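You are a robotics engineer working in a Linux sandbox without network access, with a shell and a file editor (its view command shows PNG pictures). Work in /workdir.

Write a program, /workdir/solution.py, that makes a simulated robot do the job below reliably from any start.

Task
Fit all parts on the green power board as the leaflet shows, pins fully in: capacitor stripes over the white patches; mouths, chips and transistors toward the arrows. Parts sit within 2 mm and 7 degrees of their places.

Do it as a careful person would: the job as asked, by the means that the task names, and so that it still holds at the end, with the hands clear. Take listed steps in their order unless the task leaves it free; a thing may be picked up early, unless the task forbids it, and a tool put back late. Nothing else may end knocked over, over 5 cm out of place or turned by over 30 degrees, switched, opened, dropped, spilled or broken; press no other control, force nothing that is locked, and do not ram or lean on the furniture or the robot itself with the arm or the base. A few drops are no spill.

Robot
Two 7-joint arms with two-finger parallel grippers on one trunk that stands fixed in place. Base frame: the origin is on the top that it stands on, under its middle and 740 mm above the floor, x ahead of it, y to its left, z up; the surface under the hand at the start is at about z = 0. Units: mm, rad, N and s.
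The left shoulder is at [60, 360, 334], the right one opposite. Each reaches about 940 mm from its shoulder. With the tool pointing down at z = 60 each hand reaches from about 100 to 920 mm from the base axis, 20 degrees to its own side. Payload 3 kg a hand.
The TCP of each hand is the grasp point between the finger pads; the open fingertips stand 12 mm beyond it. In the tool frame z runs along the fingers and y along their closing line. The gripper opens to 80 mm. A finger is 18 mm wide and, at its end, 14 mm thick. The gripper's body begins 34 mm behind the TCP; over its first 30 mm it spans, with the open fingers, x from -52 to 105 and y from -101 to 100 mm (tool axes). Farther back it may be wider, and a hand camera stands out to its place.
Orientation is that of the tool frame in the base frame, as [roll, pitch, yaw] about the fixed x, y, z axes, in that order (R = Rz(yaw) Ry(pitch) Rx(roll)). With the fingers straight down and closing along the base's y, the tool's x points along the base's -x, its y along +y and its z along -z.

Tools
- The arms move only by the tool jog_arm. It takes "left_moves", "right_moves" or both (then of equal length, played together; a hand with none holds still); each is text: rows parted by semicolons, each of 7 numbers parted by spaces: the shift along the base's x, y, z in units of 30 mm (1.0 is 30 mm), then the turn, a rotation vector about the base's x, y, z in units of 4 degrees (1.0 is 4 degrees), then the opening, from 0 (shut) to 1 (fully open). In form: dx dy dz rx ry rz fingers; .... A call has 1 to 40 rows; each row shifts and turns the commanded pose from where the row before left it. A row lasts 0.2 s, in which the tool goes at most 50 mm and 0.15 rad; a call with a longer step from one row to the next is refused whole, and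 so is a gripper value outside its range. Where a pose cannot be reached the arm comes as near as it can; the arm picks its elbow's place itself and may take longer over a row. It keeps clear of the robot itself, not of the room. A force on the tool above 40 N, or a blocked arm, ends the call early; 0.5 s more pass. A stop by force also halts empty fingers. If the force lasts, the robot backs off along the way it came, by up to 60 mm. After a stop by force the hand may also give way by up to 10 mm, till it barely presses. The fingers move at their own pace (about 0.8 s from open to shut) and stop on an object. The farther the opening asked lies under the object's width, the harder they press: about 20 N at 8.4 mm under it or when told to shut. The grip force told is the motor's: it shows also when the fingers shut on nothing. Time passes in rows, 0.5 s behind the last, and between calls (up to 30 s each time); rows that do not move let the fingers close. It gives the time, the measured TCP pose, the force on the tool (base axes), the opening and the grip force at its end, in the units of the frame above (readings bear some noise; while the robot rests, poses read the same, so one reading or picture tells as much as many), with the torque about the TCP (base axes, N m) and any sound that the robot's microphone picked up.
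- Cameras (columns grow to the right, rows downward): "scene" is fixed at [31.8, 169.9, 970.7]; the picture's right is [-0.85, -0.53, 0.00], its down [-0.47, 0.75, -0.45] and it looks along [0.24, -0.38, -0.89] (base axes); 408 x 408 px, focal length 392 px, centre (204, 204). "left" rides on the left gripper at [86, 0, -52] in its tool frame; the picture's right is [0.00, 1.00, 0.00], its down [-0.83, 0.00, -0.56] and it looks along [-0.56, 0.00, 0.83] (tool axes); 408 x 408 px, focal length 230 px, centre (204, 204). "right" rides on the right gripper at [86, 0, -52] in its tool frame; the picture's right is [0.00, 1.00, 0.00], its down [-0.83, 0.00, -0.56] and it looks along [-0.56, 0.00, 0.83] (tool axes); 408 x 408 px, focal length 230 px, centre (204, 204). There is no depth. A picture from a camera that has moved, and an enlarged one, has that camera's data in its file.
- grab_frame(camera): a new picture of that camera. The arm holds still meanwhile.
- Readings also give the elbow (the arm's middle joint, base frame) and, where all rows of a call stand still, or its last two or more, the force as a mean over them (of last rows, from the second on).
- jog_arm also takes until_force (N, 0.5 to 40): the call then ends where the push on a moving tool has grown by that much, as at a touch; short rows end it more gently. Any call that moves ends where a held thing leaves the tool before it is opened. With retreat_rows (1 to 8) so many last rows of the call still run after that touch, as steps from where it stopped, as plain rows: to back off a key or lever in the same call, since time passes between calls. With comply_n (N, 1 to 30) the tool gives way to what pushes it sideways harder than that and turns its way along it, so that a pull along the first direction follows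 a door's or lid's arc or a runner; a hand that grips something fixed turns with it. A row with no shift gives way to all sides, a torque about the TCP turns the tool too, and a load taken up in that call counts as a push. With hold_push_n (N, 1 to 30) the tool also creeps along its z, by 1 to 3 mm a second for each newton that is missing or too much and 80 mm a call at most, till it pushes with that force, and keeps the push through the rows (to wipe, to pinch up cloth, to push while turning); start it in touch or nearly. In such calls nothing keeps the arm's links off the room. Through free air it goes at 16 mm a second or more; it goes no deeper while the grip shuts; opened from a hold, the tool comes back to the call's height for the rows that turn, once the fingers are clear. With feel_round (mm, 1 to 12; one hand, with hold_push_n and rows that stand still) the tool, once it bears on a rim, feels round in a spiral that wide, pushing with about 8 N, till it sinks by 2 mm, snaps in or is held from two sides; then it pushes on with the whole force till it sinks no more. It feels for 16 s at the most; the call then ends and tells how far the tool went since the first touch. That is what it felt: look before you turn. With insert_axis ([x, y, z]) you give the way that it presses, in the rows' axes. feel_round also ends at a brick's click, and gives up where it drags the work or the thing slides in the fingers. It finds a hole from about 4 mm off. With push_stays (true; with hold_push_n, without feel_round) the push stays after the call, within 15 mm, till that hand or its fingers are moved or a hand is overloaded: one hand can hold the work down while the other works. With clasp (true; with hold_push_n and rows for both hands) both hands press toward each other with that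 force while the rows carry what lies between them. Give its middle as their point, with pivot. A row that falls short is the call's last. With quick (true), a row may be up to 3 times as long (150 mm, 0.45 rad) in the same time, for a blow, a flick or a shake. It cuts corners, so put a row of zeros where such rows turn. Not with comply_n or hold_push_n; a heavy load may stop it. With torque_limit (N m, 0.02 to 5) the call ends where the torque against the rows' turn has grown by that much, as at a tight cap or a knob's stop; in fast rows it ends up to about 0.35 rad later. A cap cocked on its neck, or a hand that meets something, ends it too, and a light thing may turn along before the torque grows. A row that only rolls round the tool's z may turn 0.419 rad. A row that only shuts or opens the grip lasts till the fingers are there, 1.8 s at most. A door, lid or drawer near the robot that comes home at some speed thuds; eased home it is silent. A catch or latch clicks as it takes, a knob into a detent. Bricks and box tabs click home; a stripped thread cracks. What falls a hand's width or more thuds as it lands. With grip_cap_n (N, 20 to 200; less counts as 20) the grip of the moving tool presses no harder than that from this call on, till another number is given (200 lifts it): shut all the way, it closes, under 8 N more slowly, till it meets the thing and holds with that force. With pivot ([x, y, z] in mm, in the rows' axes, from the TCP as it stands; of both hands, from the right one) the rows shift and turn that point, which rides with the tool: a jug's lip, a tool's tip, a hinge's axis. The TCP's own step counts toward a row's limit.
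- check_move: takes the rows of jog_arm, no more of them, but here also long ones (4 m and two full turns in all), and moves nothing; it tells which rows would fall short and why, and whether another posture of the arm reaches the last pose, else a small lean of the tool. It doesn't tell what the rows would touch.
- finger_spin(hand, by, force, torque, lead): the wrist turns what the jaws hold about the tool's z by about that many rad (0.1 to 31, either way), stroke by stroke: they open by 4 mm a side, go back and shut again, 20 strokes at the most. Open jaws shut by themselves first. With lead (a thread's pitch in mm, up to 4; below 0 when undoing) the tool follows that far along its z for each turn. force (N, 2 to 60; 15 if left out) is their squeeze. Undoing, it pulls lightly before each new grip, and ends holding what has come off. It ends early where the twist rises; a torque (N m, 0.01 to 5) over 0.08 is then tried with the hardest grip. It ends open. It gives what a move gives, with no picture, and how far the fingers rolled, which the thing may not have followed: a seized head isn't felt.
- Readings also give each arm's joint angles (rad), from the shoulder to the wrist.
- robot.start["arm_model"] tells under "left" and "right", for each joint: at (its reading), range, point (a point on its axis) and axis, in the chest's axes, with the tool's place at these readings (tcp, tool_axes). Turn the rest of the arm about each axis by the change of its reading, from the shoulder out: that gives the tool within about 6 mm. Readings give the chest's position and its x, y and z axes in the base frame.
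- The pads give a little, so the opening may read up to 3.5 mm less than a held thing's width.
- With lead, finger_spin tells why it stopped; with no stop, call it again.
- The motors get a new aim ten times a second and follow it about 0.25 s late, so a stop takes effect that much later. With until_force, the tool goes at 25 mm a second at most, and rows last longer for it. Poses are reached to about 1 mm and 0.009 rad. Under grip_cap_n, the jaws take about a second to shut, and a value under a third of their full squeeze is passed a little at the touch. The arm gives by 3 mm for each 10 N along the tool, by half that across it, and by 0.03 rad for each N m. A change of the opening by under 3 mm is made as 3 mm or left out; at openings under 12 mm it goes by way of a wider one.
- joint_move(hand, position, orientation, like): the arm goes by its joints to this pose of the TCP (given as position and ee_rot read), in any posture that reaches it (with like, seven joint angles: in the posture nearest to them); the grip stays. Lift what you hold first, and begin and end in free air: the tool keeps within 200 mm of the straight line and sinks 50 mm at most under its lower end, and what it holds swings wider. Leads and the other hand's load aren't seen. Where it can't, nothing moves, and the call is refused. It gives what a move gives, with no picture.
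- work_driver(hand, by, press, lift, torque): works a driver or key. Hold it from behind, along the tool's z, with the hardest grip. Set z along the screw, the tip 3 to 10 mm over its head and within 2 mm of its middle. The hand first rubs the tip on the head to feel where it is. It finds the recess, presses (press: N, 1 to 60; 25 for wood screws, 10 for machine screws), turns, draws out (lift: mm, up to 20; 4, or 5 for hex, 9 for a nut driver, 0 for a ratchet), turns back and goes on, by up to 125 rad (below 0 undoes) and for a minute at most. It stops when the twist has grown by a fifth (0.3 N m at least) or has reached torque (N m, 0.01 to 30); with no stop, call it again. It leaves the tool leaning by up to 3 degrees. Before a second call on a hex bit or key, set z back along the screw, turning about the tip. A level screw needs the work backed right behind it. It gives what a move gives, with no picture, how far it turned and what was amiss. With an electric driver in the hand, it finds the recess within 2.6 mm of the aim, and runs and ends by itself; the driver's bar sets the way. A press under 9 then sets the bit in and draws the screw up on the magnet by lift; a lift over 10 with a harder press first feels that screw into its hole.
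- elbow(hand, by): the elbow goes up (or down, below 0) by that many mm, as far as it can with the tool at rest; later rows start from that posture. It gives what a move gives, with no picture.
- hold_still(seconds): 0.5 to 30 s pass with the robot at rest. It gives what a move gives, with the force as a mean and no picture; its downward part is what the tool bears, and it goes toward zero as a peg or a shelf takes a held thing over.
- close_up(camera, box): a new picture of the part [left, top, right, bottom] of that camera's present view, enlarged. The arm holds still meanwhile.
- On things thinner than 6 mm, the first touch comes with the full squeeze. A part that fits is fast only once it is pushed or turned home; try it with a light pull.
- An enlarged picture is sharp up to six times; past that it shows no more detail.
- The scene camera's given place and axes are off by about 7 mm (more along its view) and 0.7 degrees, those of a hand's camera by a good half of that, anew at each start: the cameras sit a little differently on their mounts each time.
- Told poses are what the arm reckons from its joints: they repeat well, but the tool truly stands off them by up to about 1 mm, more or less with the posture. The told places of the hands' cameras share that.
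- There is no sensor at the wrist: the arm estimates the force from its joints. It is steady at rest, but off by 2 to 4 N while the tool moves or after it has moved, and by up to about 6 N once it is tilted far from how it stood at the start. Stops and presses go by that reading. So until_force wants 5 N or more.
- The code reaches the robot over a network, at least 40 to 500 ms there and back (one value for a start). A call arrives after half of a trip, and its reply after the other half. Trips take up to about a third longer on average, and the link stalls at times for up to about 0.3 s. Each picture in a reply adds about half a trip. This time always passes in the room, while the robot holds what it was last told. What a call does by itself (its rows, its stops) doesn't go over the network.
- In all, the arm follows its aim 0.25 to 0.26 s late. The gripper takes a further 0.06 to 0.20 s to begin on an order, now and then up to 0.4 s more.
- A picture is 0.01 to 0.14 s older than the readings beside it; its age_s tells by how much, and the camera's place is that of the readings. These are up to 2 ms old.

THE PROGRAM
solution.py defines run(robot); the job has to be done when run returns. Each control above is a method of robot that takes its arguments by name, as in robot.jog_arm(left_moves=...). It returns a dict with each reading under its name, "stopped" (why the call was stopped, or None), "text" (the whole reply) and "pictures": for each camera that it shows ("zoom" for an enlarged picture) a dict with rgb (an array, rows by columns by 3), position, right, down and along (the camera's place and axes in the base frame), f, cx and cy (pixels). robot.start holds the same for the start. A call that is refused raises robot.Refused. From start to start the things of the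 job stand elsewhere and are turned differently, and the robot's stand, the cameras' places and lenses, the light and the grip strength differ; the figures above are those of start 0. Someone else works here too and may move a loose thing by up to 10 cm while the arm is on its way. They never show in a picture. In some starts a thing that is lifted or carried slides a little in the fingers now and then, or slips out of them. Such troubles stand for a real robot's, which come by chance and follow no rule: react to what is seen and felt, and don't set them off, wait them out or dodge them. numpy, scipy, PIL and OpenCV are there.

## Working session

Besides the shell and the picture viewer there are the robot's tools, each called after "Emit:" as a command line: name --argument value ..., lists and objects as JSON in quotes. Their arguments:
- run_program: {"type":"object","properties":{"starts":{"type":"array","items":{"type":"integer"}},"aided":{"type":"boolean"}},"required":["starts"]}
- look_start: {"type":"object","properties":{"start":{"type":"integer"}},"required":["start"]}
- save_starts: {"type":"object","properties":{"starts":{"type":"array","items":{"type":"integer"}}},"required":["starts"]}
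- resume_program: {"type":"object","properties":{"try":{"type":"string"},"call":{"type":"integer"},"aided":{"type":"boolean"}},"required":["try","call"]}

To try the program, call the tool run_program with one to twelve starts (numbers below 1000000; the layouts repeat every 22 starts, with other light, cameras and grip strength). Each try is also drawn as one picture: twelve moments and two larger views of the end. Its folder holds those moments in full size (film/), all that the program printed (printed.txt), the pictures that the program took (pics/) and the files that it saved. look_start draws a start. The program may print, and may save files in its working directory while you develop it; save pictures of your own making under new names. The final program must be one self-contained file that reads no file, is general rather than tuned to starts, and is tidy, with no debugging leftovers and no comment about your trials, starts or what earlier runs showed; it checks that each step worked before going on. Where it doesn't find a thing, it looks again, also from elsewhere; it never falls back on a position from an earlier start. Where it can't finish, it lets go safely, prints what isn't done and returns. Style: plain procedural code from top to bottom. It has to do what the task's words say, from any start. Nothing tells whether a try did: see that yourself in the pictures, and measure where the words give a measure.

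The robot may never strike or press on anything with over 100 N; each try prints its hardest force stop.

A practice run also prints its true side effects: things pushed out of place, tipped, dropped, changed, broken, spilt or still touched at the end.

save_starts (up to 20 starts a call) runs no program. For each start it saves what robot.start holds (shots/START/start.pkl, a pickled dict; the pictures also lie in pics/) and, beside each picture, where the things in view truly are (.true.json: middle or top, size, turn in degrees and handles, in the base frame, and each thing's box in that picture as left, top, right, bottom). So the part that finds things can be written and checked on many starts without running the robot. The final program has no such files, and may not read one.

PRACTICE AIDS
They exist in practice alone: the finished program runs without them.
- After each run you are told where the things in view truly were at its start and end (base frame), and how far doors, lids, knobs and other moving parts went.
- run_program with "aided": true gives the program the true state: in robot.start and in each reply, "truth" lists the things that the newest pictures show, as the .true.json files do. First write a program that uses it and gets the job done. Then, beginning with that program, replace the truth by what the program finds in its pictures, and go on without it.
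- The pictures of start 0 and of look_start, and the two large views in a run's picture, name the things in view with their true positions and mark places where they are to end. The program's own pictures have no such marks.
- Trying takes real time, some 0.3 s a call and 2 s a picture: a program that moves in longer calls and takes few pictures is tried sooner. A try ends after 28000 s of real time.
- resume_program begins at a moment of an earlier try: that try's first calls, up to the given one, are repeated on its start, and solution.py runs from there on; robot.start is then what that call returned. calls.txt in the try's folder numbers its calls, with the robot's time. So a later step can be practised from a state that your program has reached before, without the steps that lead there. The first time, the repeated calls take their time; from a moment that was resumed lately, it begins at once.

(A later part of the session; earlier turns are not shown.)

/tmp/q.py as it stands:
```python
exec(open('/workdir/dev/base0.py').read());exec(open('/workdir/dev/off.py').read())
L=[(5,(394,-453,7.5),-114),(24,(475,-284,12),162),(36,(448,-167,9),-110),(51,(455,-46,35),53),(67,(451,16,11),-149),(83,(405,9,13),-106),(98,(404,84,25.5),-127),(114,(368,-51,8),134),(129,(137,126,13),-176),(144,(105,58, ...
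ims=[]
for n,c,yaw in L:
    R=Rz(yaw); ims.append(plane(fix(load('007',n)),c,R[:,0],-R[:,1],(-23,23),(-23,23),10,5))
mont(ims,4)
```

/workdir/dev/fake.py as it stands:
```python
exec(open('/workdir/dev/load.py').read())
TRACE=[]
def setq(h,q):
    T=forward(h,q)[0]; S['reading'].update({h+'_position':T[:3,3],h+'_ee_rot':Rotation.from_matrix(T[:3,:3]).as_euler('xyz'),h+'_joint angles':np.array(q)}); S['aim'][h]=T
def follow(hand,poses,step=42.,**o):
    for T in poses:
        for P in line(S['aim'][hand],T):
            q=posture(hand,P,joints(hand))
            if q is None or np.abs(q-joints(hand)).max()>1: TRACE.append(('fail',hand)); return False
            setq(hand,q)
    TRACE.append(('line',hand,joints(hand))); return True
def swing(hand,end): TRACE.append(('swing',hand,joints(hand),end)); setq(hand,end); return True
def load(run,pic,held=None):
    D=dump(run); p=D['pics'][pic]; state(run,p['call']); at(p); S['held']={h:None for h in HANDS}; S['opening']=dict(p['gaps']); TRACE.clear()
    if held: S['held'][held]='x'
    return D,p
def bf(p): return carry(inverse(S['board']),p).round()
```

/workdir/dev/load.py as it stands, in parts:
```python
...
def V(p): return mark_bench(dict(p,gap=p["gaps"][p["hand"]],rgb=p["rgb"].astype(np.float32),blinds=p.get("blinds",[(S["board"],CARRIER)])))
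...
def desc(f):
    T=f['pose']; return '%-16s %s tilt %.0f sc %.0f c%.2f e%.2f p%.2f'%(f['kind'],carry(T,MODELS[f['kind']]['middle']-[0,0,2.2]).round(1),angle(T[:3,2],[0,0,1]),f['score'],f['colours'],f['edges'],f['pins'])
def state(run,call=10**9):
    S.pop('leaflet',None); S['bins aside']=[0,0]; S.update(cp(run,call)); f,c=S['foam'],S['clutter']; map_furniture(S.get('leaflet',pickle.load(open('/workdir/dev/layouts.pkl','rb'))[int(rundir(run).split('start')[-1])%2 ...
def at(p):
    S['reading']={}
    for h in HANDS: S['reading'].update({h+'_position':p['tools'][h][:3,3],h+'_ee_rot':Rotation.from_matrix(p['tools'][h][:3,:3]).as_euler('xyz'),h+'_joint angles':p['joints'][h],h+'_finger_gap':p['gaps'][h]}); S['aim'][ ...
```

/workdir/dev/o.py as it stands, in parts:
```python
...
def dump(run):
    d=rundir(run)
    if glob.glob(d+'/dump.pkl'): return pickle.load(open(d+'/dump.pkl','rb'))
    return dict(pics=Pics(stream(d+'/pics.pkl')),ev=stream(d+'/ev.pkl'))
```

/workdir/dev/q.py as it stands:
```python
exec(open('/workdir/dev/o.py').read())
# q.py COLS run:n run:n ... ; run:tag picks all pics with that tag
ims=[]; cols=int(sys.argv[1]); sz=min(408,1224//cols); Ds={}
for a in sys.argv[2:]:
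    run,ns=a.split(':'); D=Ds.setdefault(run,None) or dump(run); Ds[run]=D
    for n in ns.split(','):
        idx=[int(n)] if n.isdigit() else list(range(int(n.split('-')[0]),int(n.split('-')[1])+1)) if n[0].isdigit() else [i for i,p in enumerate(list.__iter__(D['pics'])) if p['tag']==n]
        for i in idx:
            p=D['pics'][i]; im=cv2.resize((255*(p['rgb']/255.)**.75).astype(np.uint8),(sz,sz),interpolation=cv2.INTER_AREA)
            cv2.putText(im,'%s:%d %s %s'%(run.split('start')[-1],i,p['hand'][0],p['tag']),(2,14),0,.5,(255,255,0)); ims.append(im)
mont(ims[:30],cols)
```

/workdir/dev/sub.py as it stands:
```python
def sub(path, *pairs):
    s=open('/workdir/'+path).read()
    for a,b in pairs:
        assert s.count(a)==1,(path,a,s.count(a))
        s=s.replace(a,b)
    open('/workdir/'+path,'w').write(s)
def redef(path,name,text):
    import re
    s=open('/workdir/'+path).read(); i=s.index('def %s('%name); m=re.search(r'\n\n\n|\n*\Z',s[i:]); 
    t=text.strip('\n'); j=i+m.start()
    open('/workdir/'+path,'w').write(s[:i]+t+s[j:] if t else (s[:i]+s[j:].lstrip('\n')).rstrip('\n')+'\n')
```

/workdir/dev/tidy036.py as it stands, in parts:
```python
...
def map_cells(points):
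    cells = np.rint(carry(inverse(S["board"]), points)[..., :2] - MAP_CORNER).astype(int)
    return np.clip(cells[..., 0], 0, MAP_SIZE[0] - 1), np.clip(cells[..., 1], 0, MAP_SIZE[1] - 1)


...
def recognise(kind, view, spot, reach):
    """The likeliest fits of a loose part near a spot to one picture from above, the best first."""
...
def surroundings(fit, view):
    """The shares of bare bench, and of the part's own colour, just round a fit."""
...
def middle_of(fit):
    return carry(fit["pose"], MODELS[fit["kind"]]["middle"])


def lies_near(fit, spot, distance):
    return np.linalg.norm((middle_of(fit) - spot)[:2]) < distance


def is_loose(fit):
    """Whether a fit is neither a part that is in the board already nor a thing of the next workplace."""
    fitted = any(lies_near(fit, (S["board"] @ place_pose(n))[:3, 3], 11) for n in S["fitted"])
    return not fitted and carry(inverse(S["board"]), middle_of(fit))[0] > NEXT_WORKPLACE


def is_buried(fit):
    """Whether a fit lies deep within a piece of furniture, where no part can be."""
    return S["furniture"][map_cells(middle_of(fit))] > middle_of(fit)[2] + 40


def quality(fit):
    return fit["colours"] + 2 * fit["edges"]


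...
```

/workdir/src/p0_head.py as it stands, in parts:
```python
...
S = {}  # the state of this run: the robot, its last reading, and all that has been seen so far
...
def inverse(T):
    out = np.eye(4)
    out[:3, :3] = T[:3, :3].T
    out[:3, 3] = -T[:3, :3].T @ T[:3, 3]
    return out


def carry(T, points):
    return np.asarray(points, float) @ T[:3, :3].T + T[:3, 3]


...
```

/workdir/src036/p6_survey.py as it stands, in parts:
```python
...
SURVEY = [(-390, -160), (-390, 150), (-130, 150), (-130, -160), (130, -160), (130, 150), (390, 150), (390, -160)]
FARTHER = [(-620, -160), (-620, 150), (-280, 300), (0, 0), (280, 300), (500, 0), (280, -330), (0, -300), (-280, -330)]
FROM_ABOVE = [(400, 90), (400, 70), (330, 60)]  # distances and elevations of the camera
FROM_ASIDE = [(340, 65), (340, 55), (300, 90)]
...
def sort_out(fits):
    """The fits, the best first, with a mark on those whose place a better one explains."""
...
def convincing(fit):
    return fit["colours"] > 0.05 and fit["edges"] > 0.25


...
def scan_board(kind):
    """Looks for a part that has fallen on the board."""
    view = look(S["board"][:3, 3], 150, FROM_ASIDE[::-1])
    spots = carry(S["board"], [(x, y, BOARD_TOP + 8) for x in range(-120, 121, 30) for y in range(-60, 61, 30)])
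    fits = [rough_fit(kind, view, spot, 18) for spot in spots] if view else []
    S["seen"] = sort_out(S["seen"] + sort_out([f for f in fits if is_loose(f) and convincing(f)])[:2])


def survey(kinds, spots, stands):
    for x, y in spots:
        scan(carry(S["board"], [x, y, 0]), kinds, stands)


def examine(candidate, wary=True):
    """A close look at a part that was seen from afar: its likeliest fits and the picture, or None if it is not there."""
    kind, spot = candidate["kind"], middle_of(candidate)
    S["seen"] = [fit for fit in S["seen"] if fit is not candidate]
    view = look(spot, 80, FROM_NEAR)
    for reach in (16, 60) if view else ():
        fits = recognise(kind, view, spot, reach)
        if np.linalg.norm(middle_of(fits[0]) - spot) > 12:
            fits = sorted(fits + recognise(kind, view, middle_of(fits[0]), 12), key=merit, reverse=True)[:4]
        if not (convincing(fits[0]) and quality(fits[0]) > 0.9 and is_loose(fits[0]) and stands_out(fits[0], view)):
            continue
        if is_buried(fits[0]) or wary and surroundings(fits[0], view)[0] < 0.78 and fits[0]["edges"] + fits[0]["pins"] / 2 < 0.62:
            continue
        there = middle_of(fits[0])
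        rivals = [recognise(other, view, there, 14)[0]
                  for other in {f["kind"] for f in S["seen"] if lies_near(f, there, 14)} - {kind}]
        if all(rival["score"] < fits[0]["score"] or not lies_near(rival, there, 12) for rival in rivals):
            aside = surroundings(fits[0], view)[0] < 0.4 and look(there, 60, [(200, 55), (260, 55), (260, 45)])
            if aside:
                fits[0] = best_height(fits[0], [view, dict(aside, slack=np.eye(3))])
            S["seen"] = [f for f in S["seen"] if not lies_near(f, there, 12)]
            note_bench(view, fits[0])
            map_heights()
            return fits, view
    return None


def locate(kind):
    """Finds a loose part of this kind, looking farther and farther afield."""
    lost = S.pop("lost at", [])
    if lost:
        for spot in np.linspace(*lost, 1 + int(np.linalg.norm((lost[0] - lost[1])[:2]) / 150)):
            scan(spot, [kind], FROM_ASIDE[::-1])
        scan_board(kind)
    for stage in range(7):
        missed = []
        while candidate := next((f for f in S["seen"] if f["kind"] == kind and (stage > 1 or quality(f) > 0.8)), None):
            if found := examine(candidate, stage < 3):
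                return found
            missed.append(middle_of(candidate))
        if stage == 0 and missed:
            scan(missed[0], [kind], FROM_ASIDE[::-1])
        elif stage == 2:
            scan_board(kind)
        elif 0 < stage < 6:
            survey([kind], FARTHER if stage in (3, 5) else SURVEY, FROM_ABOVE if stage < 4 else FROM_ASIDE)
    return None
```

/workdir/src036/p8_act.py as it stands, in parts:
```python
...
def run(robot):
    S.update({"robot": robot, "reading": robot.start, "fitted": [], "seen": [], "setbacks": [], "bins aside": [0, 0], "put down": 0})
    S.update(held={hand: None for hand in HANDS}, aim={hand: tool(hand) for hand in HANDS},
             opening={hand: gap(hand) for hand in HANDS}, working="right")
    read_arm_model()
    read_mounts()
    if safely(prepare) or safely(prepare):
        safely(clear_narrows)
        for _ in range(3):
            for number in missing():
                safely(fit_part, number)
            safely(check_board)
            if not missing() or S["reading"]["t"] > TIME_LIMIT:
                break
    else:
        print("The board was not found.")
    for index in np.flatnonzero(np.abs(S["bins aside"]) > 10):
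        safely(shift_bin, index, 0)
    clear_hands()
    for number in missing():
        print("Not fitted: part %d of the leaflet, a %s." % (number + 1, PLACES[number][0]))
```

View /workdir/v/a.png

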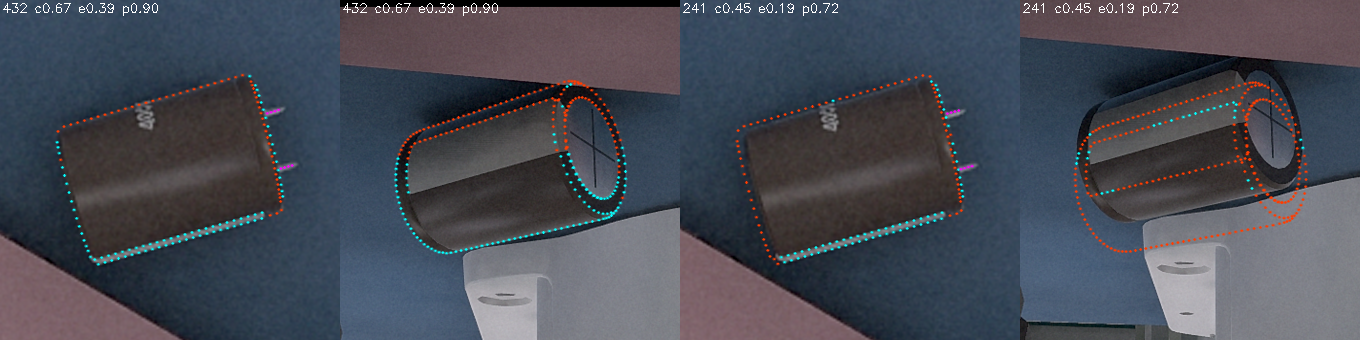

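```bash
cd /workdir; export OMP_NUM_THREADS=1; python3 dev/q.py 4 036_start118:242,288 036_start122:350,351,356,360,191,196 2>&1 | tail -3; sed -n 8,22p src/p1_data.py; cat > dev/t33.py <<'E'
exec(open('/workdir/dev/fake.py').read())
cv2.setNumThreads(1)
run='036_start118'; D=dump(run)
for n in (212,242,288):
    p=D['pics'][n]; state(run,p['call']); at(p); v=V(p); f=recognise('large capacitor',v,np.array([226,-276,12.]),16)
    print(n,desc(f[0]),'q%.2f'%quality(f[0]),'sur',np.round(surroundings(f[0],v),2),'buried',is_buried(f[0]),'loose',is_loose(f[0]),S['furniture'][map_cells(middle_of(f[0]))],p['camera'][:3,3].round(),flush=True)
E
python3 dev/t33.py
```

```text
PIN_LENGTH = 4.5

# The places of the leaflet, in its order: kind, x, y and turn on the board.
PLACES = [
    ("relay", -97, 0, 0), ("film capacitor", -11, 50, 0), ("film capacitor", 91, 50, 0),
    ("fuse holder", -59, 50, 0),
    ("orange terminal", 115, -48, 90), ("green terminal", -107, 46, -90),
    ("drum inductor", 81, -48, 0), ("drum inductor", 49, -48, 0),
    ("small capacitor", -55, -48, 0), ("small capacitor", -30, -48, 0),
    ("small capacitor", -5, -48, 0), ("small capacitor", 20, -48, 0),
    ("control card", -97, -48, 0), ("transformer", 65, 0, 0), ("ring choke", 40, 50, 0),
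    ("large capacitor", -53, 0, 0), ("large capacitor", -15, 0, 0),
    ("heat sink", 24, 0, 90), ("heat sink", 107, 0, -90),
]

212 large capacitor  [ 226.  -277.8   18.2] tilt 51 sc 257 c0.70 e0.48 p0.00 q1.66 sur [0.73 0.  ] buried False loose True 0.0 [ 226. -275.  242.]
242 large capacitor  [ 225.  -277.7   14.7] tilt 52 sc 264 c0.72 e0.52 p0.00 q1.77 sur [0.75 0.01] buried False loose True 0.0 [ 226. -276.  242.]
288 large capacitor  [ 225.3 -277.9   14.7] tilt 52 sc 266 c0.73 e0.53 p0.00 q1.79 sur [0.75 0.01] buried False loose True 0.0 [ 227. -275.  242.]
```

View /workdir/v/a.png

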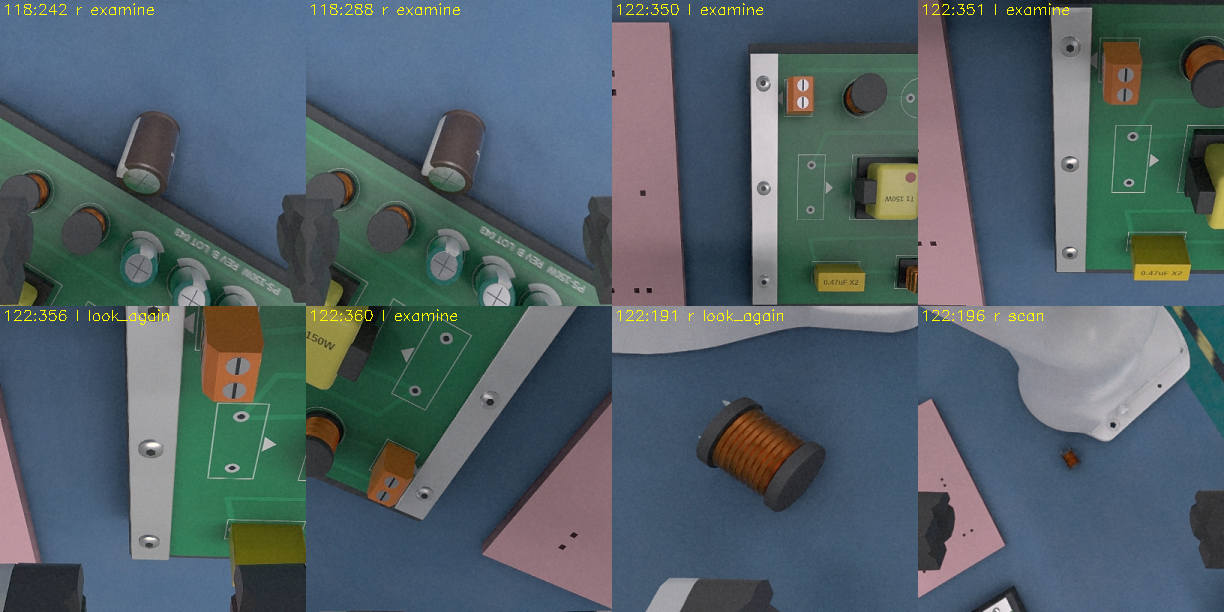

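```bash
cd /workdir; export OMP_NUM_THREADS=1; cat > dev/t34.py <<'E'
exec(open('/workdir/dev/fake.py').read())
cv2.setNumThreads(1)
run='036_start118'; D=dump(run)
for n in map(int,sys.argv[1:]):
    p=D['pics'][n]; state(run,p['call']); at(p); v=V(p); e=[e for e in D['ev'] if e[0]=='examine' and e[6]==n][0]; c=e[1][0]
    f=recognise('large capacitor',v,middle_of(c),16)
    print(n,e[1][1:],desc(f[0]),'q%.2f'%quality(f[0]),'sur',np.round(surroundings(f[0],v),2),p['camera'][:3,3].round(),[desc(x) for x in S['seen'] if lies_near(x,middle_of(f[0]),14)],flush=True)
E
python3 dev/t34.py 288 338 358 475 > /tmp/a.txt 2>&1 &
python3 - <<'E'
import json,glob
for f in glob.glob('/workdir/shots/12/**/*.true.json',recursive=True):
    d=json.load(open(f)); d=d if isinstance(d,list) else d.get('things',d)
    print(f[-25:],[(x['name'],x.get('centre'),x.get('tilt')) for x in d if 'heat' in x['name']])
E
grep -n "heat si" runs/036_start122/log.txt | awk '$2+0<1680' | cut -c1-170 | head -12; grep -n "examine <heat" runs/036_start122/log.txt | awk '$2+0>1780' | awk '{print $2,$7,$8,$9,$10,$11,$12,$13,$16,$17,$18,$19,$20,$21,$22,$23,$24,$NF}' | head -40; wait; cat /tmp/a.txt
```

```text
/pics/000_scene.true.json []
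/pics/000_right.true.json []
2/pics/000_left.true.json []
3256 -105 6 t93 s422 c1.00 e0.51 p0.10> <heat si 504 -105 6 t90 s475 c1.00 e0.75 p323-323
3296 80 10 t90 s500 c1.00 e1.00 p0.00> <heat si 441 80 6 t90 s469 c1.00 e0.72 p325-325
3374 169 6 t82 s28 c0.98 e0.42 p0.00> p336-336 cpu9        cpu9
3385 -38 6 t83 s339 c0.95 e0.34 p0.14> <heat si 457 -39 6 t90 s468 c1.00 e0.72 p337-337
3459 482 17 t86 s40 c0.97 e0.31 p0.00> p349-349 cpu9        cpu9
3478 -170 39 t91 s108 c0.85 e0.36 p0.00> <heat si 302 -170 42 t108 s288 c0.98 e0.59 p350-351
3524 -170 39 t91 s500 c1.00 e1.00 p0.00> <heat si 287 -170 55 t110 s391 c0.82 e0.46 p354-355
3577 -170 23 t79 s500 c1.00 e1.00 p0.00> <heat si 298 -170 39 t90 s167 c0.99 e0.48 p359-360
3600 552 17 t88 s88 c0.99 e0.28 p0.00> p362-362 cpu8        cpu8
3619 -170 39 t90 s500 c1.00 e1.00 p0.00> <heat si 298 -170 69 t75 s335 c0.67 e0.47 p363-364
3660 -169 31 t113 s500 c1.00 e1.00 p0.00> <heat si 299 -170 39 t90 s168 c1.00 e0.58 p368-369
3680 -170 39 t90 s500 c1.00 e1.00 p0.00> <heat si 296 -171 42 t71 s274 c0.98 e0.56 p372-373
3699 -169 29 t88 s500 c1.00 e1.00 p0.00> p375-375         p375-375
3709 34 17 t88 s116 c0.73 e0.13 p0.00> p376-376 cpu9        cpu9
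3720 53 22 t3 s-10 c0.56 e0.16 p0.00> p377-377 cpu9        cpu9
3732 -40 17 t179 s5 c0.62 e0.11 p0.00> p378-378         p378-378
3778 481 17 t86 s43 c0.98 e0.33 p0.00> p388-388 cpu9        cpu9
3788 168 6 t90 s19 c0.98 e0.27 p0.01> p389-389 cpu8        cpu8
3801 37 17 t89 s100 c0.73 e0.12 p0.00> p390-390 cpu10        cpu10
3812 -43 23 t0 s-14 c0.65 e0.08 p0.00> p391-391         p391-391
3824 409 17 t179 s24 c0.41 e0.18 p0.37> p392-392         p392-392
3837 414 17 t90 s9 c0.37 e0.15 p0.00> p393-393         p393-393
3865 -170 39 t90 s100 c1.00 e0.36 p0.02> <heat si 340 -170 39 t91 s179 c1.00 e0.59 p395-396
3903 -170 39 t90 s500 c1.00 e1.00 p0.00> <heat si 367 -171 39 t90 s172 c0.99 e0.70 p399-399
3939 -167 39 t90 s95 c0.98 e0.31 p0.00> <heat si 292 -169 39 t90 s235 c1.00 e0.65 p402-403
3964 -169 27 t87 s500 c1.00 e1.00 p0.00> <heat si 286 -170 39 t90 s245 c0.99 e0.69 p405-406
3993 -170 29 t92 s500 c1.00 e1.00 p0.00> <heat si 337 -171 44 t87 s166 c0.23 e0.30 cpu8
4026 -171 39 t86 s500 c1.00 e1.00 p0.00> <heat si 322 -171 39 t90 s164 c0.99 e0.62 p411-412
4064 -172 39 t96 s500 c1.00 e1.00 p0.00> <heat si 340 -170 39 t90 s173 c1.00 e0.65 p415-416
4123 -171 39 t91 s500 c1.00 e1.00 p0.00> <heat si 345 -170 39 t90 s253 c1.00 e0.76 p420-421
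4187 -170 39 t92 s500 c1.00 e1.00 p0.00> <heat si 352 -169 39 t90 s171 c1.00 e0.58 p430-431
4215 -169 42 t69 s500 c1.00 e1.00 p0.00> p433-433         p433-433
4231 -170 39 t86 s500 c1.00 e1.00 p0.00> <heat si 352 -171 42 t70 s275 c0.99 e0.56 p434-435
4249 -171 42 t70 s500 c1.00 e1.00 p0.00> <heat si 353 -170 39 t90 s176 c1.00 e0.60 p437-438
4278 -171 39 t88 s500 c1.00 e1.00 p0.00> <heat si 358 -170 39 t90 s167 c0.99 e0.61 p440-441
4318 -171 43 t63 s500 c1.00 e1.00 p0.00> <heat si 343 -170 39 t90 s242 c1.00 e0.72 p444-445
4365 -171 40 t96 s500 c1.00 e1.00 p0.00> <heat si 343 -170 42 t108 s268 c0.99 e0.54 p449-450
4394 -171 39 t97 s500 c1.00 e1.00 p0.00> <heat si 297 -171 57 t94 s367 c0.80 e0.50 p452-453
4410 -170 39 t88 s500 c1.00 e1.00 p0.00> p455-455         p455-455
4455 168 7 t82 s30 c0.98 e0.44 p0.00> p465-465         p465-465
288 [True] large capacitor  [ 225.3 -277.9   14.7] tilt 52 sc 266 c0.73 e0.53 p0.00 q1.79 sur [0.75 0.01] [ 227. -275.  242.] ['fuse holder      [ 227.3 -281.3   10.7] tilt 173 sc 77 c0.55 e0.33 p0.00', 'ring choke       [ 226.4 -279.8   15.9] tilt 180 sc 58 c0.43 e0.11 p0.29', 'drum inductor    [ 221.4 -280.6   13.3] tilt 1 sc 23 c0.31 e0.14 p0.00']
338 [True] large capacitor  [ 225.3 -277.5   18.6] tilt 51 sc 267 c0.70 e0.52 p0.00 q1.74 sur [0.74 0.01] [ 228. -283.  242.] ['fuse holder      [ 227.3 -281.3   10.7] tilt 173 sc 77 c0.55 e0.33 p0.00', 'ring choke       [ 226.4 -279.8   15.9] tilt 180 sc 58 c0.43 e0.11 p0.29', 'drum inductor    [ 221.4 -280.6   13.3] tilt 1 sc 23 c0.31 e0.14 p0.00']
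358 [True] large capacitor  [ 225.4 -277.5   18.7] tilt 51 sc 262 c0.69 e0.50 p0.00 q1.69 sur [0.75 0.01] [ 226. -286.  242.] ['fuse holder      [ 227.3 -281.3   10.7] tilt 173 sc 77 c0.55 e0.33 p0.00', 'ring choke       [ 226.4 -279.8   15.9] tilt 180 sc 58 c0.43 e0.11 p0.29', 'drum inductor    [ 221.4 -280.6   13.3] tilt 1 sc 23 c0.31 e0.14 p0.00']
475 [True] large capacitor  [ 225.8 -276.8   18.7] tilt 51 sc 261 c0.69 e0.50 p0.00 q1.70 sur [0.76 0.01] [ 226. -283.  242.] ['fuse holder      [ 227.3 -281.3   10.7] tilt 173 sc 77 c0.55 e0.33 p0.00', 'ring choke       [ 226.4 -279.8   15.9] tilt 180 sc 58 c0.43 e0.11 p0.29', 'drum inductor    [ 221.4 -280.6   13.3] tilt 1 sc 23 c0.31 e0.14 p0.00']
```

View /workdir/runs/036_start122/film.png

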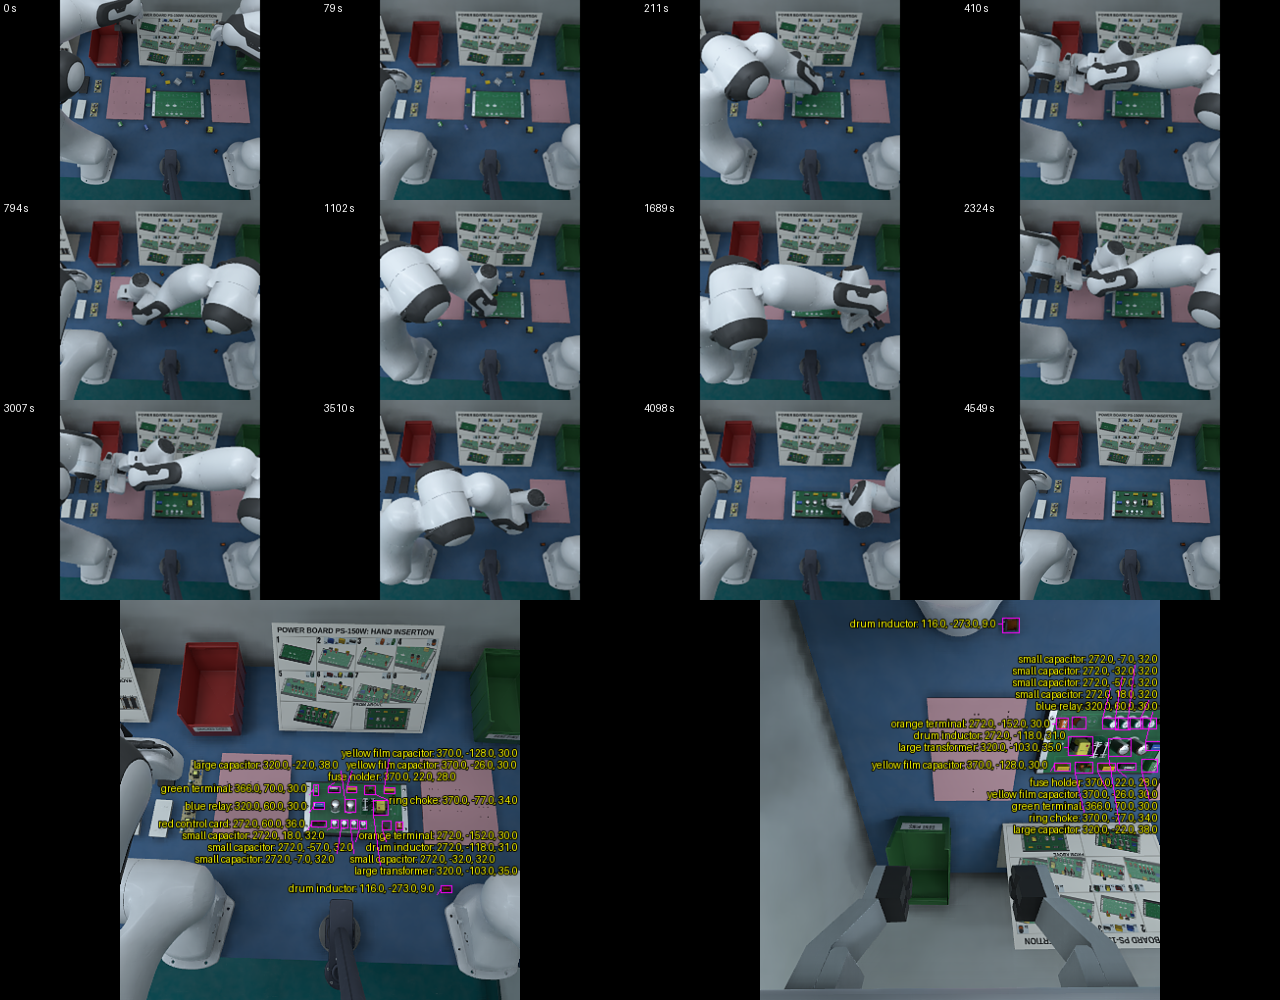

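```bash
cd /workdir; export OMP_NUM_THREADS=1; python3 - <<'E'
exec(open('dev/sub.py').read())
redef('src/p6_survey.py','is_buried','''
def is_furniture(fit):
    """Whether a fit lies deep within a piece of furniture, or is a stretch of a bright bar that clamps the board."""
    x, y, _ = np.abs(carry(inverse(S["board"]), middle_of(fit)))
    on_bar = fit["kind"] == "heat sink" and abs(x - CLAMP_BAR) < 6 and y < 80
    return on_bar or S["furniture"][map_cells(middle_of(fit))] > middle_of(fit)[2] + 40


def is_doubtful(fit, view):
    """Whether a fit has neither bare bench round it nor edges and pins clear enough to make up for that."""
    bare, clear = surroundings(fit, view)[0], fit["edges"] + fit["pins"] / 2
    return bare < 0.78 and clear < 0.62 and bare + clear < 1.2
''')
sub('src/p6_survey.py',('''        if is_buried(fits[0]) or wary and surroundings(fits[0], view)[0] < 0.78 and fits[0]["edges"] + fits[0]["pins"] / 2 < 0.62:
            continue
''','''        if is_furniture(fits[0]):
            continue
        if wary and is_doubtful(fits[0], view):
            S["doubted"].append(fits[0])
            continue
'''),('''    lost = S.pop("lost at", [])
''','''    lost, S["doubted"] = S.pop("lost at", []), []
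'''),('examine(candidate, stage < 3)','examine(candidate, stage < 4)'),
('''        elif stage == 2:
            scan_board(kind)
        elif 0 < stage < 6:
            survey([kind], FARTHER if stage in (3, 5) else SURVEY, FROM_ABOVE if stage < 4 else FROM_ASIDE)
''','''        elif stage == 3:
            scan_board(kind)
            S["seen"] = sort_out(S["seen"] + S["doubted"])
        elif 0 < stage < 6:
            survey([kind], FARTHER if stage in (2, 5) else SURVEY, FROM_ABOVE if stage < 4 else FROM_ASIDE)
'''),('if is_loose(f) and convincing(f)])[:2])','if is_loose(f) and convincing(f) and not is_furniture(f)])[:2])'))
sub('src/p8_act.py',('''    S.update({"robot": robot, "reading": robot.start, "fitted": [], "seen": [], "setbacks": [], "bins aside": [0, 0], "put down": 0})
''','''    S.update({"robot": robot, "reading": robot.start, "bins aside": [0, 0], "put down": 0})
    S.update(fitted=[], seen=[], doubted=[], setbacks=[])
'''))
E
sed -n 1,8p src/p1_data.py; sed -n 36,66p src/p1_data.py; awk '$1+0>=1555 && $1+0<=1670' runs/036_start122/log.txt | cut -c1-170 | head -44; ls runs/036_start122/film; python3 -c "
import pickle; L=pickle.load(open('dev/layouts.pkl','rb'))[12]; print({k:(v if k not in('leaflet','board') else '') for k,v in L.items()})" | cut -c1-1500
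```

```text
# ---------------------------------------------------------------- the board, the bench and the hand

BOARD_TOP = 21.8
FOAM_TOP = 8
TALLEST = 36  # the height of the tallest part, and of whatever hasn't been seen
CLUTTER = 22  # the height of the other loose things on the bench
PIN_LENGTH = 4.5
}

# What stands on the bench, in the board's frame: x from, to, y from, to, height.
FURNITURE = [
    (-140, 140, -75, 75, 25), (-121, 121, -75, 75, BOARD_TOP),  # the board's carrier
    (585, 700, -560, 560, 2000), (-900, 700, 452, 560, 2000),  # walls
]
BINS = [(-407, 330, 2, 100), (423, 330, -2, 75)]  # x, y, turn, and the room that each has to its outer side
BIN = [(-74, 74, -118, 118, 129), (-55, 55, -118, 104, 75)]  # its walls, and its low front and inside
LEAFLET = (210, 265, 60)  # half its width, its height, and the angle at which it leans back from its lower edge
NEXT_WORKPLACE = -680  # what lies beyond this x is someone else's
NEXT_LEAFLET = (shift(-818, 250, 0), 30)  # the leaflet there: its pose, and by how much that may be off
MAP_CORNER = np.array([-900, -560])
MAP_SIZE = (1600, 1120)
MAST = (-60, 0, 68)  # x, y and radius, in the base frame
# The plate under each arm's foot, and the housing on it: half of the outline round the arm's axis, and the height.
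FOOT = [([(25, 69), (7, 93), (-8, 96), (-115, 76), (-155, 55)], 22), ([(0, 72), (-150, 50)], 120)]

# The hand as boxes in the tool frame; a finger's y counts from its pad.
FINGER = [(-9, 9, 0, 14, -1, 12), (-9.5, 9.5, 0, 18, -8, -1), (-10, 10, 4, 22, -15, -8), (-10.5, 10.5, 9, 25, -34, -15)]
PALM = [(-19, 19, -102, 102, -108, -34), (-53, -19, -17, 17, -81, -42), (72, 109, -14, 14, -84, -47),
        (19, 80, -5, 5, -99, -70), (-45, 45, -95, 45, -160, -108)]
ARM_RADII = np.array([90, 62, 62, 60, 60, 60, 62, 65, 60, 60, 65, 62, 72, 55, 62, 55, 48, 40, 45, 42, 24, 28])
# What the robot keeps clear of its arms' feet: balls round the hand, as x, y, z and radius.
HAND_BALLS = np.array([(0, -78, -57, 37), (0, 0, -57, 37), (0, 78, -57, 37), (96, 0, -54, 21),
                       (0, -22, -34, 56), (0, 22, -34, 56), (0, 0, -140, 78)])
ARM_MARGIN = 3
JOINT_MARGIN = 0.06  # rad
TUCKED = np.array([0, -1.3, 0, 2.7, 0, 1.74, 0])  # the joint angles of an arm that waits
ROUND = ("drum inductor", "small capacitor", "large capacitor")
EITHER_WAY = ("film capacitor", "fuse holder", "drum inductor", "ring choke")
1555 3252  sits 16 pic322 -> True   
1555 3252  CONFIRM 16 True truth None ?
1555 3252  RESULT 16 True 209s examine8 shift_bin1 put_down1
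1555 3252  ===== 17 heat sink
1555 3252  seating_grips 17 -> [134 {r seat w34 c0.1 -0.0 -0.0 27.5 sl0 cl90}]   
1555 3252  --- locate heat sink
1558 3256  examine <heat si 502 -105 6 t93 s422 c1.00 e0.51 p0.10> -> [[4 <heat si 504 -105 6 t90 s475 c1.00 e0.75 p0.86>] pic323]  p323-323 
1558 3256  choose_grip -> {l moveR w37+10 c4.0 -0.0 7.1 18.0 sl90 cl-97}   
1561 3270  look_again -> <heat si 503 -105 6 t90 s844 c1.00 e0.67 p0.85>  p324-324 
1561 3270  choose_grip -> {l moveR w37+10 c4.0 -0.1 7.0 18.0 sl90 cl-91}   
1565 3280  take_hold -> True g35.7/59.8 N30  
1572 3291   follow l False M0.15 7 off [ 0.6 -0.1  2.6] F [-0.4, 1.1, 0.1] 
1574 3293  put_down -> None   
1574 3293  --- locate heat sink
1577 3296  examine <heat si 441 80 10 t90 s500 c1.00 e1.00 p0.00> -> [[4 <heat si 441 80 6 t90 s469 c1.00 e0.72 p0.91>] pic325]  p325-325 
1577 3296  choose_grip -> {l hand over w34+10 c1.2 0.0 11.8 -0.0 sl90 cl-90}   
1581 3305  look_again -> <heat si 441 80 6 t90 s912 c1.00 e0.69 p0.85>  p326-326 
1581 3305  choose_grip -> {l hand over w34+10 c1.2 0.0 11.7 -0.0 sl90 cl-90}   
1584 3311  take_hold -> True g33.3/59.8 N30  
1591 3322   measure_held [pic327 pic328] -> {l hand over w34+10 c1.2 0.1 12.1 -0.1 sl89 cl-91}   
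1594 3327   take_hold -> True g33.3/33.7 N31  
1596 3331  hand_over -> {r seat w34 c0.1 -0.0 -0.0 27.5 sl0 cl90} g42.2/33.7 N30 p327-328 
1604 3341   measure_held [pic329 pic330 pic331] -> {r seat w34 c0.1 0.0 0.1 28.0 sl0 cl91}   
1604 3341   own_fit -> <heat si 0 0 10 t180 s197 c0.71 e0.52 p0.52>   
1604 3341  inspect -> {r seat w34 c0.1 0.0 0.1 28.0 sl0 cl91} g60.2/33.7 N30 p329-331 
1609 3351   sight_place -> (320 -61 22)  p332-332 
1613 3355    own_fit -> <heat si 0 0 10 t180 s148 c0.64 e0.43 p0.61>   
1613 3355   has_slipped -> False  p333-333 
1614 3356   STOP jog_arm set_in stopped in row 3 (right hand): the held thing left the tool; the commanded pose is now the measured one [230. 360. 438.] [320. -61.  76.]
1614 3356   follow r False M0.24 12 off [-0.1 -0.1 19.5] F [-1.0, -1.0, 0.7] 
1615 3358   LOST set_in {'left': None, 'right': 'heat sink'} [320. -61. 100.]
1615 3358  set_in 17 -> False  p332-333 
1615 3358  --- locate heat sink
1618 3360  scan (320 -61 100) -> None  p334-334 
1620 3362  scan_board -> None  p335-335 cpu10
1622 3374  examine <heat si 576 169 6 t82 s28 c0.98 e0.42 p0.00> -> None  p336-336 cpu9
1624 3385  examine <heat si 455 -38 6 t83 s339 c0.95 e0.34 p0.14> -> [[4 <heat si 457 -39 6 t90 s468 c1.00 e0.72 p0.85>] pic337]  p337-337 
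1624 3385  choose_grip -> {r hand over w34+10 c1.1 0.0 6.9 -0.0 sl90 cl-90}   
1627 3396  look_again -> <heat si 457 -39 6 t90 s901 c1.00 e0.69 p0.86>  p338-338 
1627 3396  choose_grip -> {r hand over w34+10 c1.1 0.0 6.8 -0.0 sl90 cl-90}   
1630 3402  take_hold -> True g60.2/33.3 N30  
1637 3411   measure_held [pic339 pic340] -> {r hand over w34+10 c1.1 0.0 6.6 -0.3 sl90 cl-90}   
1640 3416   take_hold -> True g33.7/33.3 N30  
1642 3419  hand_over -> {l seat w34 c0.1 0.0 0.0 27.5 sl0 cl-90} g33.7/42.5 N30 p339-340 
00_0s.png
01_79s.png
02_211s.png
03_410s.png
04_794s.png
05_1102s.png
06_1689s.png
07_2324s.png
08_3007s.png
09_3510s.png
10_4098s.png
11_4549s.png
{'run': '027_start12', 'parts': [{'kind': 'fuse holder', 'pose': array([[ 9.94995259e-01, -2.41057494e-02,  9.69708542e-02,
         3.97052131e+02],
       [ 9.62457905e-02, -2.96130603e-02, -9.94916989e-01,
        -2.00703534e+02],
       [ 2.68548234e-02,  9.99270724e-01, -2.71447777e-02,
         6.08257453e+00],
       [ 0.00000000e+00,  0.00000000e+00,  0.00000000e+00,
         1.00000000e+00]]), 'exact': False, 'truth': {'name': 'fuse holder', 'centre': [399.0, -208.0, 6.0], 'size': [32.0, 12.0, 22.0], 'yaw': -172.0, 'tilt': 90, 'foot_top_z': [0.0, 12.0]}}, {'kind': 'film capacitor', 'pose': array([[-9.98720517e-01, -8.90899333e-03,  4.97790897e-02,
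         3.95674389e+02],
       [-4.99002890e-02,  1.39422936e-02, -9.98656885e-01,
         1.34816854e+02],
       [ 8.20299284e-03, -9.99863112e-01, -1.43690160e-02,
         5.53343567e+00],
       [ 0.00000000e+00,  0.00000000e+00,  0.00000000e+00,
         1.00000000e+00]]), 'exact': True, 'truth': {'name': 'yellow film capacitor', 'centre': [398.0, 128.0, 6.0], 'size': [26.0, 11.0, 24.0], 'yaw': 3.0, 'tilt': 90, 'foot_top_z': [0.0, 11.0]}}, {'kind': 'film capacitor', 'pose': array([[ 1.73031980e-01, -9.13723271e-03,  9.84873822e-01,
         4.41878576e+02],
       [-9.84790412e-01,  1.43763272e-02,  1.73150704e-01,
         1.47593596e+01],
       [-1.57409866e-02, -9.99854906e-01, -6.51069479e-03,
         5.35814982e+00],
       [ 0.00000000e+00,  0.00000000e+00,  0.00000000e+00,
         1.00000000e+00]]), 'exact': True, 'truth': {'name': 'yellow film capacitor', 'centre': [450.0, 17.0, 6.0], 'size': [26.0, 11.0, 24.0], 'yaw': 100.0, 'tilt': 90, 'foot_top_z': [0.0, 11.0]}}, {'kind': 'relay', 'pose': array([[ 8.63273667e-01, -5.04720613e-01,  3.95979608e-03,
         1.88377653e+02],
       [ 5.04715888e-01,  8.63282741e-01,  2.18659826e-03,
         1.23581446e+02],
       [-4.52204483e-03,  1.10939295e-04,  9.99989769e-01,
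         4.54896291e+00],
       [ 0.00000000e+00,  0.00000000e+00,  0.00000000e+00,
         1.00000000e+00]]), 'exact': True, 'truth': {'name': 'blue relay', 'centre': [189.0, 125.0, 13.0], 'size': [29.0, 13.0, 26.0], 'yaw': 30.0, 'tilt': 0, 'foot_top_z': [0.0, 26.0]}}, {'kind': 'green terminal', 'pose': array([[-8.60454533e-01,  3.40254506e-02,  5.08389876e-01,
         1.98300599e+02],
       [-5.09485140e-01, -4.46306010e-02, -8.59321245e-01,
         2.71256118e+02],
       [-6.54904683e-03, -9.98423947e-01,  5.57380644e-02,
         8.03131363e+00],
       [ 0.00000000e+00,  0.00000000e+00,  0.00000000e+00,
         1.00000000e+00]]), 'exact': True, 'truth': {'name': 'green terminal', 'centre': [203.0, 265.0, 7.0], 'size': [24.0, 13.0, 24.0], 'yaw': -149.0, 'tilt': 90, 'foot_top_z': [0.0, 13.0]}}, {'kind': 'orange terminal', 'pose': array([[-4.07995740e-01,  4.79111122e-02,  9.11725837e-01,
         2.15878550e+02],
       [-9.12971148e-01, -1.61464749e-02, -4.07704518e-01,
        -8.50823924e+01],
       [-4.81241855e-03, -9.98721091e-01,  5.03291561e-02,
         6.40953526e+00],
       [ 0.00000000e+00,  0.00000000e+00,  0.00000000e+00,
         1.00000000e+00]]), 'exact': True, 'truth': {'name': 'orange terminal', 'centre': [223.0, -87.0, 7.0], 'size': [16.0, 13.0, 24.0], 'yaw': -114.0, 'tilt': 90, 'foot_top_z': [0.0, 13.0]}}, {'kind': 'drum inductor', 'pose': array([[ 9.60545792e-01, -3.96011276e-03,  2.78093688e-01,
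         5.11084074e+02],
       [ 2.78094917e-01, -2.48007434e-04, -9.60553567e-01,
        -2.83923480e+02],
       [ 3.87286974e-03,  9.99992128e-01,  8.63064733e-04,
         8.42813477e+00],
       [ 0.00000000e+00,  0.00000000e+00,  0.00000000e+00,
         1.00000000e+00]]), 'exact': False, 'truth': {'name': 'drum inductor', 'centre': [513.0, -292.0, 9.0], 'size': [18.0, 18.0, 26.0], 'yaw': -164.0, 'tilt': 90, 'foot_top_z': [0.0, 18.0]}}, {'kind': 'drum inductor', 'pose': array([[ 6.10226638e-01,  3.05413125e-02,  7.91637972e-01,
         7.25514003e+01],
       [ 7.92214019e-01, -1.78278246e-02, -6.09982883e-01,
        -2.26511247e+02],
       [-4.51649492e-03,  9.99374503e-01, -3.50742694e-02,
         8.87145380e+00],
       [ 0.00000000e+00,  0.00000000e+00,  0.00000000e+00,
         1.00000000e+00]]), 'exact': False, 'truth': {'name': 'drum inductor', 'centre': [79.0, -232.0, 9.0], 'size': [18.0, 18.0, 26.0], 'yaw': 53.0, 'tilt': 90, 'foot_top_z': [0.0, 18.0]}}, {'kind': 'small capacitor', 'pose': array([[ 2.39112502e-03,  1.24941907e-01,  9.92161178e-01,
         4.45921435e+02],
       [-2.16828964e-02, -9.91924275e-01,  1.24964330e-01,
        -1.33170091e+02],
       [ 9.99762039e-01, -2.18117334e-02,  3.37287469e-04,
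         7.97992919e+00],
       [ 0.00000000e+00,  0.00000000e+00,  0.00000000e+00,
         1.00000000e+00]]), 'exact': True, 'truth': {'name': 'small capacitor', 'centre': [457.0, -131.0, 8.0], 'size': [16.0, 16.0, 30.0], 'yaw': -14.0, 'tilt': 90, 'foot_top_z': [0.0, 16.0]}}, {'kind': 'small capacitor', 'pose': array([[-2.73894707e-01,  9.60167781e-01,  5.53129541e-02,
         3.12216296e+02],
       [-1.74760622e-02,  5.25340627e-02, -9.98466203e-01,
         1.31084299e+02],
       [-9.61600893e-01, -2.74441261e-01,  2.39115012e-03,
         7.98176953e+00],
       [ 0.00000000e+00,  0.00000000e+00,  0.00000000e+00,
         1.00000000e+00]]), 'exact': True, 'truth': {'name': 'small capacitor', 'centre': [314.0, 122.0, 8.0], 'size': [16.0, 16.0, 30.0], 'yaw': -177.0, 'tilt': 90, 'foot_top_z': [-2.0, 17.0]}}, {'kind': 'small capacitor', 'pose': array([[ 1.69728351e-02, -9.03538624e-01, -4.28170384e-01,
         5.02098019e+02],
       [ 1.05495980e-02, -4.28046402e-01,  9.03695183e-01,
         3.21609458e+02],
       [-9.99800294e-01, -1.98552947e-02,  2.26680826e-03,
         7.89288423e+00],
       [ 0.00000000e+00,  0.00000000e+00,  0.00000000e+00,
         1.00000000e+00]]), 'exact': True, 'truth': {'name': 'small capacitor', 'centre': [498.0, 332.0, 8.0], 'size': [16.0, 16.0, 30.0], 'yaw': -154.0, 'tilt': 90, 'foot_top_z': [0.0, 16.0]}}, {'kind': 'small capacitor', 'pose': array([[ 3.75149643e-02,  9.15614306e-01, -4.00303723e-01,
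         4.29579075e+02],
       [ 1.63259767e-02,  3.99970669e-01,  9.16382522e-01,
         8.18048614e+01],
       [ 9.99162694e-01, -4.09134069e-02,  5.65875575e-05,
         7.91369577e+00],
       [ 0.00000000e+00,  0.00000000e+00,  0.00000000e+00,
         1.00000000e+00]]), 'exact': True, 'truth': {'name': 'small capacitor', 'centre': [426.0, 91.0, 8.0], 'size': [16.0, 16.0, 30.0], 'yaw': 27.0, 'tilt': 90, 'foot_top_z': [0.0, 16.0]}}, {'kind': 'ring choke', 'pose': array([[-8.28930869e-01,  5.59300904e-01, -7.49090105e-03,
         5.03133572e+02],
       [-5.58818086e-01, -8.28651238e-01, -3.25495252e-02,
         5.17414938e+01],
       [-2.44123233e-02, -2.27952552e-02,  9.99442052e-01,
         4.39400491e+00],
       [ 0.00000000e+00,  0.00000000e+00,  0.00000000e+00,
         1.00000000e+00]]), 'exact': True, 'truth': {'name': 'ring choke', 'centre': [504.0, 52.0, 17.0], 'size': [28.0, 18.0, 33.0], 'yaw': 34.0, 'tilt': 0, 'foot_top_z': [0.0, 33.0]}}, {'kind': 'transformer', 'pose': array([[-1.00315290e-01,  9.94955422e-01,  7.42230971e-04,
         1.86360632e+02],
       [-9.94952815e-01, -1.00316768e-01,  2.33293983e-03,
        -2.05606958e+02],
       [ 2.39562934e-03, -5.04455258e-04,  9.99997003e-01,
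         4.55192387e+00],
       [ 0.00000000e+00,  0.00000000e+00,  0.00000000e+00,
         1.00000000e+00]]), 'exact': True, 'truth': {'name': 'large transformer', 'centre': [187.0, -205.0, 18.0], 'size': [36.0, 34.0, 35.0], 'yaw': -96.0, 'tilt': 0, 'foot_top_z': [0.0, 35.0]}}, {'kind': 'control card', 'pose': array([[-9.16640235e-01, -3.66567620e-02, -3.98028845e-01,
         2.19965258e+02],
       [-3.99706383e-01,  7.82260155e-02,  9.13299238e-01,
         1.75591296e+01],
       [-2.34238219e-03,  9.96261498e-01, -8.63570550e-02,
         5.39170883e+00],
       [ 0.00000000e+00,  0.00000000e+00,  0.00000000e+00,
         1.00000000e+00]]), 'exact': True, 'truth': {'name': 'red control card', 'centre': [215.0, 31.0, 4.0], 'size': [38.0, 10.0, 38.0], 'yaw': -157.0, 'tilt': 97, 'foot_top_z': [-3.0, 11.0]}}, {'kind': 'large capacitor', 'pose': array([[ 8.26265756e-02,  6.23523623e-01, -7.77425971e-01,
         5.82915867e+02],
       [ 6.44518374e-02,  7.75116963e-01,  6.28521801e-01,
         2.53512536e+02],
       [ 9.94494248e-01, -1.02039136e-01,  2.38580172e-02,
         1.18545774e+01],
       [ 0.00000000e+00,  0.00000000e+00,  0.00000000e+00,
         1.00000000e+00]]), 'exact': False, 'truth': {'name': 'large capacitor', 'centre': [570.0, 262.0, 13.0], 'size': [25.0, 25.0, 40.0], 'yaw': 55.0, 'tilt': 90, 'foot_top_z': [0.0, 25.0], 'box': [212, 34, 249, 79]}}], 'leaflet': ''}
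```

```bash
cd /workdir; export OMP_NUM_THREADS=1; sed -i 's/^FOAM_TOP = 8$/CLAMP_BAR = 133  # how far from the board'"'"'s middle a metal bar runs across each of its ends\nFOAM_TOP = 8/' src/p1_data.py; awk '$1+0>=1642 && $1+0<=1670' runs/036_start122/log.txt | cut -c1-170 | head -20; python3 dev/q.py 4 036_start122:333,334,335,344,346,347,348,457 2>&1 | tail -3
```

```text
1642 3419  hand_over -> {l seat w34 c0.1 0.0 0.0 27.5 sl0 cl-90} g33.7/42.5 N30 p339-340 
1650 3430   measure_held [pic341 pic342 pic343] -> {l seat w34 c0.1 -0.1 0.3 27.6 sl0 cl-90}   
1650 3430   own_fit -> <heat si -1 0 10 t180 s442 c1.00 e0.64 p0.42>   
1650 3430  inspect -> {l seat w34 c0.1 -0.1 0.3 27.6 sl0 cl-90} g33.7/60.5 N30 p341-343 
1656 3439   sight_place -> (320 -60 22)  p344-345 
1660 3442    own_fit -> <heat si -1 0 10 t180 s111 c0.98 e0.43 p0.41>   
1660 3442   has_slipped -> False  p346-346 
1666 3451    follow l False M0.22 6 off [ 0.3 -0.6  2.5] F [0.0, 0.2, -0.8] 
1666 3451   peck -> True   
1667 3451    own_fit -> <heat si -1 0 9 t180 s73 c0.76 e0.34 p0.00>   
1667 3451   has_slipped -> False  p347-347 
1669 3454  set_in 17 -> True  p344-347 
1670 3454  sits 17 pic348 -> True   
1670 3454  CONFIRM 17 True truth None ?
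1670 3454  RESULT 17 True 202s examine4 put_down1 inspect2 LOST1 STOP1
1670 3454  ===== 18 heat sink
1670 3454  seating_grips 18 -> [131 {l seat w34 c0.1 -0.0 -0.0 22.5 sl0 cl90}]   
1670 3454  --- locate heat sink
```

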